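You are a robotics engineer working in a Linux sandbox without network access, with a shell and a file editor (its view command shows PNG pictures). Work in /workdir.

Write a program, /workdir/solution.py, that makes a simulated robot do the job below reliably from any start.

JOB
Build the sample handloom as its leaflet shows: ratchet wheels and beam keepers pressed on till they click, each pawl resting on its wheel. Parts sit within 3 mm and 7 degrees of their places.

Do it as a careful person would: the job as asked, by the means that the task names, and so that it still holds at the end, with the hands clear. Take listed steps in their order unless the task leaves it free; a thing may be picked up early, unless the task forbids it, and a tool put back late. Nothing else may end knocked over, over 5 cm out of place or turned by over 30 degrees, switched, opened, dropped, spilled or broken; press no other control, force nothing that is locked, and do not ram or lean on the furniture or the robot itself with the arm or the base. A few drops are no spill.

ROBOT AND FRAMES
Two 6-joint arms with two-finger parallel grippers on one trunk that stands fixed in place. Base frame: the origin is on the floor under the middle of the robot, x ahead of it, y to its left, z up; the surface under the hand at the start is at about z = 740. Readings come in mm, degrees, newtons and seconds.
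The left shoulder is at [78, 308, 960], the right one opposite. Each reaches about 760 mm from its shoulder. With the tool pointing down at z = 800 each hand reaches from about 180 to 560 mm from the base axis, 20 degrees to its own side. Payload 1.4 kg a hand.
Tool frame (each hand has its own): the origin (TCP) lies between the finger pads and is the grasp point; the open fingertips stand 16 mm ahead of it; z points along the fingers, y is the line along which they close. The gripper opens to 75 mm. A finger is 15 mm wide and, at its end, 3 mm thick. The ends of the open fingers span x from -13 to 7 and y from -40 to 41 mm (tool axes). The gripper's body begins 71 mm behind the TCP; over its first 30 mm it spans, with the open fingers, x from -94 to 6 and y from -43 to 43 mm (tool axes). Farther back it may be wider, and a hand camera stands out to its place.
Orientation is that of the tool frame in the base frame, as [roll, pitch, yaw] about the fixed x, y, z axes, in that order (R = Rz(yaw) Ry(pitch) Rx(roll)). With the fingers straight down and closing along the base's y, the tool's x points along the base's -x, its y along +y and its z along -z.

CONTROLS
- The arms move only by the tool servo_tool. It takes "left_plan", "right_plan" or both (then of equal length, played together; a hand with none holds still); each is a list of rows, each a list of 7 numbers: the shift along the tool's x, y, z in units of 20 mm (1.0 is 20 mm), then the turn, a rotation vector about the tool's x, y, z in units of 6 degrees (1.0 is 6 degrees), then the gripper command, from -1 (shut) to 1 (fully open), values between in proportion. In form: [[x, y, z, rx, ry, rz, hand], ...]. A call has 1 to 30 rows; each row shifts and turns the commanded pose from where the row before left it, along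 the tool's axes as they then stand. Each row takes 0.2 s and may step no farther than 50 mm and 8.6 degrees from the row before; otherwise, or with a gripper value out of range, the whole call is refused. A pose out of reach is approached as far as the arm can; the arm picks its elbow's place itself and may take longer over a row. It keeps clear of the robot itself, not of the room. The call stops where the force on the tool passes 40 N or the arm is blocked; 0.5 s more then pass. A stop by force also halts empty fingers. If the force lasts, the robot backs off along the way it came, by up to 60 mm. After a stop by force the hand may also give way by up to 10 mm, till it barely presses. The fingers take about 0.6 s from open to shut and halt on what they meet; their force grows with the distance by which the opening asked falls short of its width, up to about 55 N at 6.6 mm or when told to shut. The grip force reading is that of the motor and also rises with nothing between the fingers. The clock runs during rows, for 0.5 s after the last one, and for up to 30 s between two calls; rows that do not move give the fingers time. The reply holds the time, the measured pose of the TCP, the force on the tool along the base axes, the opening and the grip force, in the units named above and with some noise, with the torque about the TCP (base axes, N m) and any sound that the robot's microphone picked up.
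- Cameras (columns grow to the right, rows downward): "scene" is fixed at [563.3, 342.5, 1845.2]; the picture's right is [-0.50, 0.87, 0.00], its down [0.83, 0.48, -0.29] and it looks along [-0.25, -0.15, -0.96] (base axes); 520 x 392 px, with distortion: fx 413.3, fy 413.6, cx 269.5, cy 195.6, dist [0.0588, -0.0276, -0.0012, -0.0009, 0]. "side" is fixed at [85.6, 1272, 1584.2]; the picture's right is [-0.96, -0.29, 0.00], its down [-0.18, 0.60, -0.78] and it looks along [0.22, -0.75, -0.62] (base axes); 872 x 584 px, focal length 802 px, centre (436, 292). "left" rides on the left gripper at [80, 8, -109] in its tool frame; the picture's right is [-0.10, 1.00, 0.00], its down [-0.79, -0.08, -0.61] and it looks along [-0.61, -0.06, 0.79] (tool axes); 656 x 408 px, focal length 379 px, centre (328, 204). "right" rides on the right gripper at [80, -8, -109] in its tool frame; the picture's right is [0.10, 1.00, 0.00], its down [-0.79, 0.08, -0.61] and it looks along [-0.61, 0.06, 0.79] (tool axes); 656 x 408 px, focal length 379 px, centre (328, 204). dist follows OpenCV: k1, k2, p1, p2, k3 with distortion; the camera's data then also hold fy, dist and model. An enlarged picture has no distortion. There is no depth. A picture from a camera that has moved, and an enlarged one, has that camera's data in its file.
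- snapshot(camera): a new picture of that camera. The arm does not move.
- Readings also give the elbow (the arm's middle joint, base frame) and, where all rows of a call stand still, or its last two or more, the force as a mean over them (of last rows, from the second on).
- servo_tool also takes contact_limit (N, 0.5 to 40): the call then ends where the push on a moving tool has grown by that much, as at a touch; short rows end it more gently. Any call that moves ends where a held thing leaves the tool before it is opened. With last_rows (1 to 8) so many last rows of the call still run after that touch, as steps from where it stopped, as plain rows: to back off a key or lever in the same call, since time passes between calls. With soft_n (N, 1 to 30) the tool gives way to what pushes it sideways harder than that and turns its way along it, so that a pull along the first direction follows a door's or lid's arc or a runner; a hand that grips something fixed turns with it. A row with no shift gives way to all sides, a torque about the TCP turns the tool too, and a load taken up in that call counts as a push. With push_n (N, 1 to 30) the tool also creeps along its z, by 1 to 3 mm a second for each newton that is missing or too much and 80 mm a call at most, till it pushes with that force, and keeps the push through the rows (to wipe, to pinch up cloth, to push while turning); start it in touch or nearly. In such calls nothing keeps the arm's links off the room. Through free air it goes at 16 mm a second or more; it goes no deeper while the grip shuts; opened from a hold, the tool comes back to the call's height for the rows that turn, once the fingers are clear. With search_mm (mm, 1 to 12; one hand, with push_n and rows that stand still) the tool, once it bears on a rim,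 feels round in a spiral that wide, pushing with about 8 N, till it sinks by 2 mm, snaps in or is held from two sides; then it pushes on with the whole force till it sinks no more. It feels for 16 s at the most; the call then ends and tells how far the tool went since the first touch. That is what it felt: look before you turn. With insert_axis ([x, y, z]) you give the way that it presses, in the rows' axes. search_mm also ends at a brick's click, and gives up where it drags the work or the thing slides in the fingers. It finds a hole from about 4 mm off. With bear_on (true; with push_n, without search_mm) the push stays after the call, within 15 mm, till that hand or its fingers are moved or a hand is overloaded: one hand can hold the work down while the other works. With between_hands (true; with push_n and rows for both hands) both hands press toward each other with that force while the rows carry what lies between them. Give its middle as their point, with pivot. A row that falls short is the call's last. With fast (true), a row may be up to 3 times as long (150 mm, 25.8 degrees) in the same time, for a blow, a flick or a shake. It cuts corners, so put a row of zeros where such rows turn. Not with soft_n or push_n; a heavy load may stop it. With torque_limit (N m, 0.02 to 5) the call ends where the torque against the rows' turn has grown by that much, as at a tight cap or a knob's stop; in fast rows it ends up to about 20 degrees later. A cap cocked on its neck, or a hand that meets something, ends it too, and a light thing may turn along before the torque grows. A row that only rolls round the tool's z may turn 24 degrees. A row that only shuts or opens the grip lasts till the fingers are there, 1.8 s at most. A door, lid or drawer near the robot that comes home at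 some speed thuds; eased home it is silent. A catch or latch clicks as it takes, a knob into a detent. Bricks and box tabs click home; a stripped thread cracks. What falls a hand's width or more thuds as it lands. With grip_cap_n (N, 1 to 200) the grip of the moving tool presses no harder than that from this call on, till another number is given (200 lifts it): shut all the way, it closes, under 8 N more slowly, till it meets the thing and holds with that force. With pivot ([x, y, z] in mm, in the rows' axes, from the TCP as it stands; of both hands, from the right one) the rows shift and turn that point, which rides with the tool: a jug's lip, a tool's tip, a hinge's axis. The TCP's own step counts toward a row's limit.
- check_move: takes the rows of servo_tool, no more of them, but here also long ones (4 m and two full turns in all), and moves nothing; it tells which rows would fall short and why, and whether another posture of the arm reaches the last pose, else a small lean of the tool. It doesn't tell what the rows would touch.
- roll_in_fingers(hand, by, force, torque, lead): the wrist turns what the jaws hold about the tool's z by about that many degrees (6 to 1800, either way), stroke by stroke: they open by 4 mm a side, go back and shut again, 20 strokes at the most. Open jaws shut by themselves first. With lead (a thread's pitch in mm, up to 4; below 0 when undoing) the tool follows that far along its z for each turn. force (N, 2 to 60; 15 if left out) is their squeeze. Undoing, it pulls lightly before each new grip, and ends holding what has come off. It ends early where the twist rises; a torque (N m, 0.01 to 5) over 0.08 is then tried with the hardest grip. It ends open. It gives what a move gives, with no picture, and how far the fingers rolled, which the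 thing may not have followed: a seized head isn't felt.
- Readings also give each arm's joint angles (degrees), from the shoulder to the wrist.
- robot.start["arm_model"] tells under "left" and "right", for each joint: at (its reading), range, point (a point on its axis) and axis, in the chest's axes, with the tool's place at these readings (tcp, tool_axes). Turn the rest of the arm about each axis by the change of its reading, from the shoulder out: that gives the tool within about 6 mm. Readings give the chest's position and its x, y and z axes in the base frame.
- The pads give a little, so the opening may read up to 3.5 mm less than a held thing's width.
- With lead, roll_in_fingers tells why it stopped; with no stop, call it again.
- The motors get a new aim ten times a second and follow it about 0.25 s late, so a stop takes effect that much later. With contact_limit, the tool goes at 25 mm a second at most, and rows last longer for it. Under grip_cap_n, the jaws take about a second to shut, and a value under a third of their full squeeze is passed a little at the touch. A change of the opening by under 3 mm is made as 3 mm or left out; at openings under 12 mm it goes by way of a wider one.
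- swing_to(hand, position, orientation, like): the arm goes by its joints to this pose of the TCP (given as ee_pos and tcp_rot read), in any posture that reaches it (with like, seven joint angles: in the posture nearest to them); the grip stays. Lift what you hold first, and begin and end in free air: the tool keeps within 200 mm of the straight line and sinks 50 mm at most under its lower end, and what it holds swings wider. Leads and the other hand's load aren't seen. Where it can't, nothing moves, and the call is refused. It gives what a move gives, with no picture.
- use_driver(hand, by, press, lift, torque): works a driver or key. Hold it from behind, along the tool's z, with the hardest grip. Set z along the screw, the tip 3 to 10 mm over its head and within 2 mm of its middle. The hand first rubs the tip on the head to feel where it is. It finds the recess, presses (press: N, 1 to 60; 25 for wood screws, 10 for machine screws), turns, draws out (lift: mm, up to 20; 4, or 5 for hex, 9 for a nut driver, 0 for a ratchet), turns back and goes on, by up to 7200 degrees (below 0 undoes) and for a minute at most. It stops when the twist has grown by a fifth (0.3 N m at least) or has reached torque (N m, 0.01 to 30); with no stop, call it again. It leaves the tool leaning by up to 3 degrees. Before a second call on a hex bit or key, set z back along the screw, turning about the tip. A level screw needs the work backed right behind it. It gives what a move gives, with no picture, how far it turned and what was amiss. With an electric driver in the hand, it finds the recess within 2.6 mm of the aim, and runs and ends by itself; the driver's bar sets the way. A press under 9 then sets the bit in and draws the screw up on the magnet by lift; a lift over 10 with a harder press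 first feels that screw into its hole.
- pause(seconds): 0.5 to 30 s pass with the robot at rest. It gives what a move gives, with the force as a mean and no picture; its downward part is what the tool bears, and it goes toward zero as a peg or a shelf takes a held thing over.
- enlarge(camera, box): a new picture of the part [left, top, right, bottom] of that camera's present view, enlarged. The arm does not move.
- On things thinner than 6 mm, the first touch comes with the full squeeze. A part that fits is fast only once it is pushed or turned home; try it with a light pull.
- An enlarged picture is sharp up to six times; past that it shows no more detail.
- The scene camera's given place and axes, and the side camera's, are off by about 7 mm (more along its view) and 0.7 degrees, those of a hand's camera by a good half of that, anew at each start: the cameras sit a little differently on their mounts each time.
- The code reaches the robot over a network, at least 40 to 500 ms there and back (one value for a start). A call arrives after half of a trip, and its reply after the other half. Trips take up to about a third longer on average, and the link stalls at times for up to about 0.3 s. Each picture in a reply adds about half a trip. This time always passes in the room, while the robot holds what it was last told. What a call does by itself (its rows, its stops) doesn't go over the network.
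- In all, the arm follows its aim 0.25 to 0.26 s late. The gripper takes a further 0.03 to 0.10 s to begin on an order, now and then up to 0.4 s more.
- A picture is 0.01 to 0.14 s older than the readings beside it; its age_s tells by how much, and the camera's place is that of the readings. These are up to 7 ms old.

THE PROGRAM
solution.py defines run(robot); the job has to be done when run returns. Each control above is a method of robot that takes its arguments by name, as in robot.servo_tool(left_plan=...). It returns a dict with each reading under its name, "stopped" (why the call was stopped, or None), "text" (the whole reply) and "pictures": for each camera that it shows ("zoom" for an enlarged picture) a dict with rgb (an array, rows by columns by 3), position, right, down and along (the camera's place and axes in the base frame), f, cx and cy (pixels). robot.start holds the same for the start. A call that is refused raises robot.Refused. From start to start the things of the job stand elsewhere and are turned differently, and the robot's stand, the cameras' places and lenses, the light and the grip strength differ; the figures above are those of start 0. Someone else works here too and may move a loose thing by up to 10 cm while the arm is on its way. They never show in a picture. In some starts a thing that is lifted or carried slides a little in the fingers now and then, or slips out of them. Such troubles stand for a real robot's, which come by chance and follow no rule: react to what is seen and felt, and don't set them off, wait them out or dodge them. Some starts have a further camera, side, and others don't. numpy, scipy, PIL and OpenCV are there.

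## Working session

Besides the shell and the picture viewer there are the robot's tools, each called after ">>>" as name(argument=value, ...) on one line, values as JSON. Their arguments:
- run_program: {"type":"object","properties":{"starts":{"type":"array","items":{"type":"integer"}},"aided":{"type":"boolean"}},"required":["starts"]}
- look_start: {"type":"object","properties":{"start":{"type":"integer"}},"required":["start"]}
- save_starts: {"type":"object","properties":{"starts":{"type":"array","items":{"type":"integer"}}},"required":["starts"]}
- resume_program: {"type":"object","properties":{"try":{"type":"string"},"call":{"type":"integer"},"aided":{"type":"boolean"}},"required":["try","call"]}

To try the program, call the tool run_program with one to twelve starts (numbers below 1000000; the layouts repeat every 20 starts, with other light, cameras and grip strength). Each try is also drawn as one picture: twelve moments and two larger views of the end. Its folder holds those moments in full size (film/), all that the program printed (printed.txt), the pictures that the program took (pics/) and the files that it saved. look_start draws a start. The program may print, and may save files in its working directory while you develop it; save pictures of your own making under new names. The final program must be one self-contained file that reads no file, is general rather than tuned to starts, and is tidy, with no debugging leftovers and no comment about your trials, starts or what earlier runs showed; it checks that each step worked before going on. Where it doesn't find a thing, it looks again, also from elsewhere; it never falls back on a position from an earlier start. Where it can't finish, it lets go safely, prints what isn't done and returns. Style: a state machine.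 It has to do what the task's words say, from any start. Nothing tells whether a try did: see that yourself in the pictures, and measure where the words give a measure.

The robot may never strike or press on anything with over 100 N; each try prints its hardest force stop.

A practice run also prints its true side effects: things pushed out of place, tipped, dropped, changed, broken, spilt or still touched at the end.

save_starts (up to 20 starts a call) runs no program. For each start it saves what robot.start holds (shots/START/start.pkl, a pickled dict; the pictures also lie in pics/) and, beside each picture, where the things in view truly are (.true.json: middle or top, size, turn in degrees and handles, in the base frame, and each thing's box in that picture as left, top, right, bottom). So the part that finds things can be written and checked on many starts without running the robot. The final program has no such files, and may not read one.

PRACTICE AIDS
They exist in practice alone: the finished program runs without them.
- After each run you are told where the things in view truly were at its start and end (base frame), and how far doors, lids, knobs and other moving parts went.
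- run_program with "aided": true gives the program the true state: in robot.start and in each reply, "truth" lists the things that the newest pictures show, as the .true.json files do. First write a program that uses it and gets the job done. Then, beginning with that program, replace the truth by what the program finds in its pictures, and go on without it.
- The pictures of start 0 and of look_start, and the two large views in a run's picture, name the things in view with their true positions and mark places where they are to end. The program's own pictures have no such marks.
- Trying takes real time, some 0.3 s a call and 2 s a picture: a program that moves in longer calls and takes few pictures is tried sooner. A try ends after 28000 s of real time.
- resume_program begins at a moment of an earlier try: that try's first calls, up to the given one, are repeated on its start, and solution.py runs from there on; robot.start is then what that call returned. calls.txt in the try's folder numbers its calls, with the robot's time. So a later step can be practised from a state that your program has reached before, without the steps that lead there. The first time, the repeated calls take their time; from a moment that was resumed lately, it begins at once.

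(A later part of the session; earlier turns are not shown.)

```bash
cd /workdir; cat src/d_arm.py src/e_plan.py
```

```text
# ---------------------------------------------------------------- the arms

OPEN = 75.0
TIP = np.array([0, 0, 16.0])
WRIST = np.array([-44, 0, -166.3])
DOWN = np.diag([-1.0, 1, -1])
UPPER_ARM, FOREARM, WRIST_DROP = np.array([0, 0, 264.0]), np.array([-60, 0, 245.0]), np.array([0, 0, 74.0])
STIFFNESS = np.array([80, 80, 80, 12, 10, 10]) * 1000.0
LOWEST, HIGHEST = np.array([-120, -85, 22, -87, -85, -116]), np.array([120, 115, 170, 87, 85, 116])


def finger_shape(s):
    """In the tool's axes, with the pad on the plane y = 0."""
    def cut(back, thick):
        return [(x, s * y, 15.8 - back) for x in (6.1, -5.5 - 0.84 * back) for y in (0.04 * back - 0.4, thick)]
    cuts = [cut(0, 2.3), cut(28, 7.0), cut(52, 17.1), cut(72, 25.6)]
    lines = [(cuts[0][0], cuts[0][1]), (cuts[0][1], cuts[1][1]), (cuts[1][1], cuts[2][1]), (cut(8, 0)[2], cuts[2][2])]
    solids = [Solid(a + b, GREY, seen=False) for a, b in ((cuts[0], cuts[1]), (cuts[1], cuts[3]))]
    return Shape(solids + [box((-94, 6), (0, s * 26), (-71, -54), GREY, seen=False)],
                 lines=lines, spacing=1.5, fringe=1.0)


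def robot_shape(solids, berth=8.0):
    return Shape(solids, fringe=4.0, berth=berth, spacing=6)


FINGERS = mirrored(finger_shape)
PALM = robot_shape([box((-94, 6), (-43, 43), (-86, -60), ANY)], berth=3.0)
HAND = robot_shape([rod((-44, 0, 0), Z, (-200, -86), 30, ANY), box((-100, -70), (-22, 22), (-125, -86), ANY),
                    box((-14, 75), (-12, 12), (-131, -116), ANY), box((70, 106), (-22, 22), (-140, -103), ANY)], berth=6.0)
LINKS = [robot_shape([rod(ORIGIN, Z, (0, 295), 36, ANY)]),
         robot_shape([rod((-45, 0, 0), Z, (-30, 275), 44, ANY)]),
         robot_shape([box((-35, 35), (-40, 40), (-45, 32), ANY), rod((0, 0, -74), X, (20, 100), 34, ANY)])]
TRUNK = Shape([box((-70, 160), (-440, 440), (810, 860), ANY)], spacing=8, berth=5.0)
SHOULDERS = robot_shape([rod((-15, 0, 0), Z, (860, 1500), 30, ANY)]
                        + mirrored(lambda s: rod((65, s * 300, 0), Z, (860, 1000), 55, ANY)))


def frames(q):
    """For rows of joint angles: the poses of upper arm, forearm, wrist and tool, from the arm's foot."""
    T = np.tile(np.eye(4), (4, len(q), 1, 1))
    swing = turns(Z, q[:, 0])
    R = [swing @ turns(Y, pitch) for pitch in (q[:, 1], q[:, 1:3].sum(1), q[:, 1:4].sum(1) - 180)]
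    T[:, :, :3, :3] = R + [R[2] @ turns(X, q[:, 4]) @ turns(Z, q[:, 5]) @ DOWN]
    T[0, :, :3, 3] = swing @ (20 * X)
    for k, reach in enumerate((R[0] @ UPPER_ARM, R[1] @ FOREARM, -R[2] @ WRIST_DROP - T[3, :, :3, :3] @ WRIST)):
        T[k + 1, :, :3, 3] = T[k, :, :3, 3] + reach
    return T


def angles(T):
    """Joint angles for a stack of tool poses given from the arm's foot; nan where out of reach."""
    wrist = T[:, :3, 3] + T[:, :3, :3] @ WRIST
    swing = np.degrees(np.arctan2(wrist[:, 1], wrist[:, 0]))
    R = turns(Z, -swing) @ T[:, :3, :3] @ DOWN
    pitch, roll, spin = np.arctan2(R[:, 0, 2], R[:, 2, 2]), np.arcsin(-R[:, 1, 2].clip(-1, 1)), np.arctan2(*R[:, 1, :2].T)
    out = np.hypot(wrist[:, 0], wrist[:, 1]) - 20 + WRIST_DROP[2] * np.sin(pitch)
    up = wrist[:, 2] + WRIST_DROP[2] * np.cos(pitch)
    a, b = UPPER_ARM[2], np.linalg.norm(FOREARM)
    cosine = (out ** 2 + up ** 2 - a * a - b * b) / (2 * a * b)
    bend = np.arccos(np.where(np.abs(cosine) < 1, cosine, np.nan))
    shoulder = np.arctan2(out, up) - np.arctan2(b * np.sin(bend), a + b * np.cos(bend))
    elbow = bend + math.atan2(-FOREARM[0], FOREARM[2])
    return np.column_stack([swing, np.degrees([shoulder, elbow, pitch + math.pi - shoulder - elbow, roll, spin]).T])


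def strain(q):
    """Grows as joints near their stops; inf beyond them."""
    room = np.nan_to_num(np.minimum(q - LOWEST, HIGHEST - q), nan=-1)
    return np.where(room.min(-1) > 0, (np.maximum(1 - room / 22, 0) ** 2).sum(-1) * 4, np.inf)


def hand_pieces(tools, opening):
    """The two fingers, the palm and the rest of a hand, each with its poses for a stack of tool poses."""
    half = tools[:, :3, 1] * np.reshape(opening, (-1, 1)) / 2
    return [(FINGERS[0], shifted(tools, -half)), (FINGERS[1], shifted(tools, half)), (PALM, tools), (HAND, tools)]


def camera_pose(picture):
    u, _, vt = np.linalg.svd(np.array([picture['right'], picture['down'], picture['along']]).T)
    return pose(picture['position'], u @ vt)


class Arm:
    """One arm. All poses are true ones: the readings are put right by what its camera has seen."""

    # Sigmas of the joints' offsets in degrees, and of the foot's shift in mm and its lean in degrees.
    DOUBT = np.array([1.5, 1.5, 1.5, 3, 3, 3, 10, 10, 6, 0.4, 0.4])

    def __init__(self, robot, name):
        self.robot, self.name, self.side = robot, name, 1 if name == 'left' else -1
        self.nominal, self.parked = pose((60, self.side * 300, 960)), np.array([self.side * 95.0, -15, 105, 60, 0, 0])
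        self.errors, self.spread = np.zeros(11), np.diag(self.DOUBT ** 2)
        self.sightings, self.local = [], np.eye(4)
        self.load, self.grip, self.flush, self.width = None, None, None, 0.0
        self.asked, self.squeeze = OPEN, 200
        self.clicked = self.watching = False
        self.read(robot.start)
        self.aim = self.q
        self.mount = self.nominal_mount = inv(self.tool) @ camera_pose(robot.start['pictures'][name])

    def read(self, reply):
        self.reply = reply
        R = Rotation.from_euler('xyz', reply[self.name + '_tcp_rot'], degrees=True).as_matrix()
        self.q = angles((inv(self.nominal) @ pose(reply[self.name + '_ee_pos'], R))[None])[0]
        self.opening = reply[self.name + '_opening']
        self.force = np.array(reply[self.name + '_contact_force'])
        heard = str(reply.get('heard'))
        self.clicked = (self.clicked or 'snap' in heard or 'click' in heard) and 'pop' not in heard
        self.carry()

    def carry(self):
        if self.load:
            self.load.T = self.tool @ self.grip

    def foot(self, errors):
        return self.nominal @ pose(errors[6:9], rot(np.radians([errors[9], errors[10], 0])))

    def links(self, q):
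        return self.local @ self.foot(self.errors) @ frames(np.atleast_2d(q) + self.errors[:6])

    def joints(self, T):
        """The readings at which the tool stands at a pose, or at each of a stack of poses."""
        q = angles((inv(self.local @ self.foot(self.errors)) @ T).reshape(-1, 4, 4)) - self.errors[:6]
        return q.reshape(T.shape[:-2] + (6,))

    @property
    def tool(self):
        return self.links(self.q)[3, 0]

    @property
    def aimed(self):
        return self.links(self.aim)[3, 0]

    def pieces(self, q, opening):
        """The arm's shapes, each with its poses for the rows of q: the hand's first, the upper arm last."""
        links = self.links(q)
        return hand_pieces(links[3], opening) + list(zip(LINKS, links))[::-1]

    def body(self, q=None, opening=None):
        pieces = self.pieces(self.q if q is None else q, self.opening if opening is None else opening)
        return [Thing(self.name + ' arm', shape, T[0]) for shape, T in pieces]

    def camera(self, q, errors):
        return self.foot(errors) @ frames(q[None] + errors[:6])[3, 0] @ self.mount

    def camera_doubt(self):
        """A root of the covariance of where the camera is, as a twist about the TCP."""
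        here, pivot = inv(self.camera(self.q, self.errors)), self.tool[:3, 3]
        J = np.array([untwist(self.camera(self.q, self.errors + 0.1 * e) @ here, pivot) * 10 for e in np.eye(11)]).T
        return np.linalg.cholesky(J @ self.spread @ J.T + np.diag(np.r_[[1.5] * 3, [0.005] * 3] ** 2))

    @property
    def unfamiliar(self):
        """Whether the arm stands free in a posture unlike those that its errors were found in."""
        return all(np.abs(q - self.q).max() > 22 for q, *_ in self.sightings) and apart(self.tool, self.aimed)[0] < 4

    def learn(self, seen, covariance):
        """Takes in one more true pose of the camera, and solves for the arm's errors anew."""
        noise = covariance + np.diag(np.r_[[0.8] * 3, [0.003] * 3] ** 2)
        self.sightings.append((self.q, seen, self.tool[:3, 3], np.linalg.inv(np.linalg.cholesky(noise))))

        def misses(errors):
            return np.concatenate([weight @ untwist(T @ inv(self.camera(q, errors)), pivot)
                                   for q, T, pivot, weight in self.sightings] + [errors / self.DOUBT])
        best = least_squares(misses, self.errors, loss='soft_l1', f_scale=2.0, max_nfev=20)
        self.errors, self.spread = best.x, np.linalg.inv(best.jac.T @ best.jac)

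    def play(self, qs):
        """Runs through rows of joint angles."""
        poses = frames(np.vstack([self.aim, qs]))[3]
        steps = np.linalg.inv(poses[:-1]) @ poses[1:]
        rows = np.column_stack([steps[:, :3, 3] / 20, np.degrees(rotvec(steps)) / 6,
                                np.full(len(steps), 2 * self.asked / OPEN - 1)])
        for first in range(0, len(rows), 30):
            plan = {self.name + '_plan': rows[first:first + 30].tolist()}
            self.read(self.robot.servo_tool(**plan, grip_cap_n=self.squeeze))
            if self.reply['stopped']:
                self.aim = self.q
                raise Setback(f'the {self.name} arm was stopped: {self.reply["stopped"]}')
        self.aim = qs[-1]

    def slide(self, goal, step=12.0):
        """Moves the aim straight to goal; against something that holds it, the tool stays behind and presses."""
        qs = self.joints(line(self.aimed, goal, step))
        if not np.isfinite(qs).all():
            raise Setback('the way is out of reach')
        self.play(qs)

    def settle(self, goal, within=1.0, tries=4):
        """In free air: goes straight to goal, and trims away what the joints' friction leaves."""
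        self.slide(goal)
        for _ in range(tries):
            distance, turned = apart(self.tool, goal)
            if distance < within and turned < 0.5 * within:
                break
            self.aim = self.joints(between(goal, self.tool, 0.7))
            self.slide(goal)

    def levers(self, point, q):
        """How a point that rides with the tool moves, in mm for a radian of each joint."""
        tools = self.links(np.vstack([q, q + np.eye(6)]))[3]
        return np.degrees(apply(tools[1:], apply(inv(tools[0]), [point]))[:, 0] - point)

    def compliance(self, point):
        """How far such a point gives way, in mm for each newton."""
        levers = self.levers(point, self.q)
        return levers.T / STIFFNESS @ levers

    def strained(self, tool, pushes):
        """The aim with which the soft joints, held at the pose tool, push with some forces, each at its point."""
        q = self.joints(tool)
        if not np.isfinite(q).all():
            raise Setback('the way is out of reach')
        return q + sum(np.degrees(self.levers(point, q) @ force / STIFFNESS) for point, force in pushes)

    def bear(self, tool, pushes):
        goal = np.clip(self.strained(tool, pushes), LOWEST, HIGHEST)
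        distance, turned = apart(self.aimed, self.links(goal)[3, 0])
        self.play(np.linspace(self.aim, goal, 2 + int(max(distance / 4, turned / 2)))[1:])

    def jaws(self, opening, squeeze=200):
        self.asked, self.squeeze = float(np.clip(opening, 0, OPEN)), squeeze
        self.play(np.tile(self.aim, (3 if squeeze == 200 else 6, 1)))

    def relax(self):
        """Takes the aim back to where the tool is, and forgets a load that is no longer between the fingers."""
        self.bear(self.tool, [])
        self.jaws(self.asked, self.squeeze)
        if self.opening < self.width - 4:
            self.load = None

    def seize(self, goal, opening, width):
        """Brings the fingers to a pose and shuts them. Tells whether they met something of that width."""
        self.jaws(opening)
        self.settle(goal @ pose(-18 * Z), 1.5)
        self.settle(goal)
        self.jaws(0)
        return -5 < self.opening - width < 2.5

    def take(self, part, grip):
        self.load, self.grip, self.flush, self.width, part.holder = part, grip, grip, self.opening, None

    def let_go(self, opening):
        """Opens the fingers and draws them back."""
        self.load = None
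        self.jaws(opening)
        self.slide(self.aimed @ pose(-45 * Z), step=8.0)
# ---------------------------------------------------------------- planning

class Setback(Exception):
    """A step did not work out; the text says how."""


def sunk(shape, points):
    """For each set of points in a shape's frame: how far the nearest lies outside it, if that is near."""
    outside = np.maximum(shape.low - points, points - shape.high).max(-1)
    least = np.maximum(outside.min(1), Obstacles.NEAR)
    i, j = np.nonzero(outside < Obstacles.NEAR)
    if len(i):
        np.minimum.at(least, i, shape.depth(points[i, j]))
    return least


def gaps(shape, other, poses):
    """The room between two shapes, for each pose of the first in the frame of the other."""
    return np.minimum(sunk(other, apply(poses, shape.probes)), sunk(shape, apply(np.linalg.inv(poses), other.probes)))


class Obstacles:
    """Things that stand still while something moves."""

    NEAR = 32.0

    def __init__(self, things):
        self.shapes = [t.shape for t in things]
        self.into = np.array([inv(t.T) for t in things])
        self.middles = np.array([apply(t.T, t.shape.middle) for t in things])
        self.lows, self.highs, self.reaches, self.berths = (
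            np.array([getattr(s, a) for s in self.shapes]) for a in ('low', 'high', 'reach', 'berth'))

    def room(self, pieces, most=16.0):
        """For each row of the pieces' poses: the least room, less the berths, and at most most."""
        room = np.full(len(pieces[0][1]), most)
        for shape, poses in pieces:
            corners = apply(poses, list(itertools.product(*zip(shape.low, shape.high))))
            local = apply(self.into, corners.reshape(-1, 3)).reshape(len(self.shapes), -1, 8, 3)
            theirs = apply(np.linalg.inv(poses), self.middles)
            far = np.maximum(np.maximum(self.lows[:, None] - local.max(2), local.min(2) - self.highs[:, None]).max(-1),
                             (np.maximum(shape.low - theirs, theirs - shape.high).max(-1) - self.reaches).T)
            berths = self.berths + shape.berth
            for k in np.argsort(far.min(1)):
                rows = np.flatnonzero(far[k] - berths[k] < np.where(room > -3, room, -np.inf))
                if len(rows):
                    room[rows] = np.minimum(room[rows], gaps(shape, self.shapes[k], self.into[k] @ poses[rows]) - berths[k])
        return room


class Mover:
    """An arm with its opening and its load, among obstacles. The robot itself guards its trunk by the readings."""

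    GUARDED = Obstacles([Thing('trunk', TRUNK, pose())])

    def __init__(self, arm, things, opening, load=None, grip=None):
        self.arm, self.opening, self.load, self.grip = arm, opening, load, grip
        self.obstacles = Obstacles([t for t in things if t is not load])

    @classmethod
    def guard(cls, arm, qs, opening, most=16.0):
        return cls.GUARDED.room(hand_pieces(arm.nominal @ frames(np.asarray(qs))[3], opening), most + 3) - 3

    def room(self, qs, most=16.0):
        pieces = self.arm.pieces(qs, self.opening)
        loaded = [(self.load.shape, pieces[2][1] @ self.grip)] if self.load else []
        room = np.minimum(self.obstacles.room(pieces[:-2] + loaded, most), self.guard(self.arm, qs, self.opening, most))
        return np.minimum(room, self.obstacles.room([(s, T @ pose(90 * Z)) for s, T in pieces[-2:-1]], most))

    def steps(self, a, b, step, degrees):
        """Rows from a to b by the joints, without a."""
        fine = np.linspace(a, b, 9)
        tools = frames(fine)[3]
        way = np.linalg.norm(np.diff(tools[:, :3, 3], axis=0), axis=1).max()
        turned = max(angle(A.T @ B) for A, B in zip(tools[:-1, :3, :3], tools[1:, :3, :3]))
        return np.linspace(a, b, 1 + max(1, math.ceil(8 * max(way / step, turned / degrees))))[1:]

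    def route(self, start, goal, margin):
        """Corners of a way between two sets of joint angles that leaves a margin in mm, if one is found."""
        ends = self.room([start, goal])

        def free(a, b):
            qs = self.steps(a, b, 1.5 * margin + 2, 5)
            away = np.minimum(*(np.abs(qs - end).max(1) + 2 * room for end, room in zip((start, goal), ends)))
            needed = np.minimum(away / 2 - 1.5, margin)
            return all((self.room(qs[part], margin + 0.5) > needed[part]).all()
                       for part in (slice(len(qs) // 2, None, 5), slice(None)))

        if free(start, goal):
            return [start, goal]
        rng, trees = np.random.default_rng(1), ([[start]], [[goal]])
        for turn_number in range(250):
            grown, other = trees[turn_number % 2], trees[1 - turn_number % 2]
            branch = grown[rng.integers(len(grown)) if turn_number > 12 else 0]
            q = branch[-1] + rng.uniform(0, 0.5) * (other[0][0] - branch[-1]) + rng.normal(size=6) * min(2 + turn_number / 3, 20)
            q = q + rng.uniform(0, 1) * np.array([0, -26, -6, 14, 0, 0])
            if turn_number < 4:
                q = self.arm.joints(shifted(self.arm.links(branch[-1])[3, 0], (120, 60)[turn_number // 2] * Z))
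            q = np.clip(np.where(np.isfinite(q), q, branch[-1]), LOWEST, HIGHEST)
            if self.room([q])[0] > 0.7 * margin and free(branch[-1], q):
                grown.append(branch + [q])
                nearest = min(other, key=lambda b: np.abs(b[-1] - q).sum())
                if free(q, nearest[-1]):
                    corners = grown[-1] + nearest[::-1]
                    return self.straightened(corners if corners[0] is start else corners[::-1], free)
        return None

    @staticmethod
    def straightened(corners, free):
        kept, at = corners[:1], 0
        while at < len(corners) - 1:
            at = next(k for k in range(len(corners) - 1, at, -1) if k == at + 1 or free(corners[at], corners[k]))
            kept.append(corners[at])
        return kept

    def rows(self, start, goal):
        corners = self.route(start, goal, 11.0) or self.route(start, goal, 5.0)
        if not corners:
            raise Setback('there is no free way for the arm')
        pace = (30, 6) if self.load else (42, 7.5)
        return np.vstack([self.steps(a, b, *pace) for a, b in zip(corners, corners[1:])])
```

```bash
cd /workdir; cat dev/envd.py; cat dev/lg.sh; cat dev/sum.sh; cat dev/mv.py | head -40
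```

```text
exec(open('/workdir/dev/env.py').read())
STATES=[];STOP=None
exec(compile(open('/workdir/dev/debug.py').read(),'debug','exec'))
def undist(p):
    Km=np.array([[p['f'],0,p['cx']-.5],[0,p.get('fy',p['f']),p['cy']-.5],[0,0,1]])
    q=dict(p); q['rgb']=cv2.undistort(p['rgb'],Km,np.array(p.get('dist',[0]*5)),None,K(p)); return q
def rundir(r): return glob.glob('/workdir/runs/%s*'%r)[0]
class Replay:
    "hands back the recorded pictures from call n on"
    def __init__(s,run,n=0):
        s.d=rundir(run); s.n=n; s.start={'pictures':{c:loadpic(None,sorted(glob.glob('/workdir/runs/*_start%s/pics/000_%s.png'%(s.d.split('start')[-1],c)))[0]) for c in('scene','left','right')}}
    def _next(s):
        ns=[int(x) for x in open(s.d+'/piclist.txt')]; fs=sorted([f for f in glob.glob(s.d+'/pics/*.png') if not os.path.basename(f).startswith('000_')],key=lambda f:int(os.path.basename(f).split('_')[0]))
        i=[k for k,n in enumerate(ns) if n>s.n][0]; s.n=ns[i]; f=fs[i-len(ns)]
        return {'pictures':{f.split('_')[-1][:-4]:loadpic(None,f)}}
    def snapshot(s,**k): return s._next()
    def enlarge(s,**k): return s._next()
def upgrade(b):
    b.world.__dict__.setdefault('anchors', {t: t.T for t in b.world.holders})
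    for p in b.places: p.__dict__.setdefault('fast', p.done); p.__dict__.setdefault('pressed', False)
    return b
def state(run,n):
    D.robot=Replay(run,n); f=sorted(glob.glob(rundir(run)+'/state%04d_*.pk'%n),key=os.path.getmtime)[0]; return upgrade(loads(open(f,'rb').read())[0])
def relook(run,n):
    D.robot=Replay(run,n-1); return loads(open(rundir(run)+'/look%04d.pk'%n,'rb').read())
def calls(run):
    out=[];f=open(rundir(run)+'/calls.pk','rb')
    try:
        while 1: out.append(pickle.load(f))
    except EOFError: return out
def stream(run,name):
    out=[];f=open(rundir(run)+'/'+name,'rb')
    try:
        while 1: out.append(pickle.load(f))
    except EOFError: return out
def ld(run,n,name): D.robot=Replay(run,n); return upgrade(loads(open(glob.glob(rundir(run)+'/state%04d_%s.pk'%(n,name))[0],'rb').read())[0])
def why(arm,things,tool,opening,away):
    for tag,T in (('at',tool),('back',tool@pose(-45*Z)),('away',shifted(tool,away))):
        q=arm.joints(T); s=''
        if np.isfinite(q).all():
            rs=sorted((Mover(arm,[t],opening).obstacles.room(arm.pieces([q],opening)[:-1])[0],t.name) for t in things)[:2]
            s='%s guard %.1f'%([(round(float(r),1),n) for r,n in rs],Mover.guard(arm,[q],opening)[0])
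        print('  ',tag,q,'%.1f'%strain(q),s)
#!/bin/bash
# lg.sh RUN FROMCALL [TOCALL] [width]
d=$(ls -d /workdir/runs/$1* | head -1); awk -v a=${2:-0} -v b=${3:-99999} '($1+0>=a && $1+0<=b) || $1!~/^[0-9]+$/' $d/log.txt | cut -c1-${4:-200}
#!/bin/bash
for d in /workdir/runs/$1_start*; do echo "-- ${d##*start}: $(grep -E 'ATTEMPT|placed|SETB|STOPP|Error' $d/log.txt | sed -E 's/ +/ /g; s/ATTEMPT //; s/(\.[0-9])[0-9]+/\1/g; s/ True/+/; s/ False/-/; s/^[0-9]+ placed/=/; s/ (side|beam)//' | cut -c1-90 | tr '\n' ';' | sed 's/;=/=/g' | cut -c1-${2:-700})"; done
# mv.py COLS WIDTH start:glob ... (files of the last run given in env R) -> v/a.png
import sys,glob,cv2,numpy as np,os
R=os.environ.get('R'); cols,w=int(sys.argv[1]),int(sys.argv[2]); ims=[]
for a in sys.argv[3:]:
    s,g=a.split(':'); g='f*_%s.jpg'%g if g.isdigit() else 'z_id%04d.jpg'%int(g[1:]) if g[0]=='i' else g
    f=sorted(glob.glob('/workdir/runs/%s_start%s/%s'%(R,s,g)))[-1]; im=cv2.imread(f)
    if im.shape[1]==656: im=im[::-1,::-1]
    im=cv2.resize(im,(w,w*im.shape[0]//im.shape[1]),interpolation=cv2.INTER_AREA); cv2.putText(im,a,(3,16),0,.6,(0,255,255),2); ims.append(im)
H=max(i.shape[0] for i in ims); ims=[np.pad(i,((0,H-i.shape[0]),(0,0),(0,0))) for i in ims]
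while len(ims)%cols: ims.append(np.zeros_like(ims[0]))
cv2.imwrite('/workdir/v/a.png',np.vstack([np.hstack(ims[i:i+cols]) for i in range(0,len(ims),cols)]))
```

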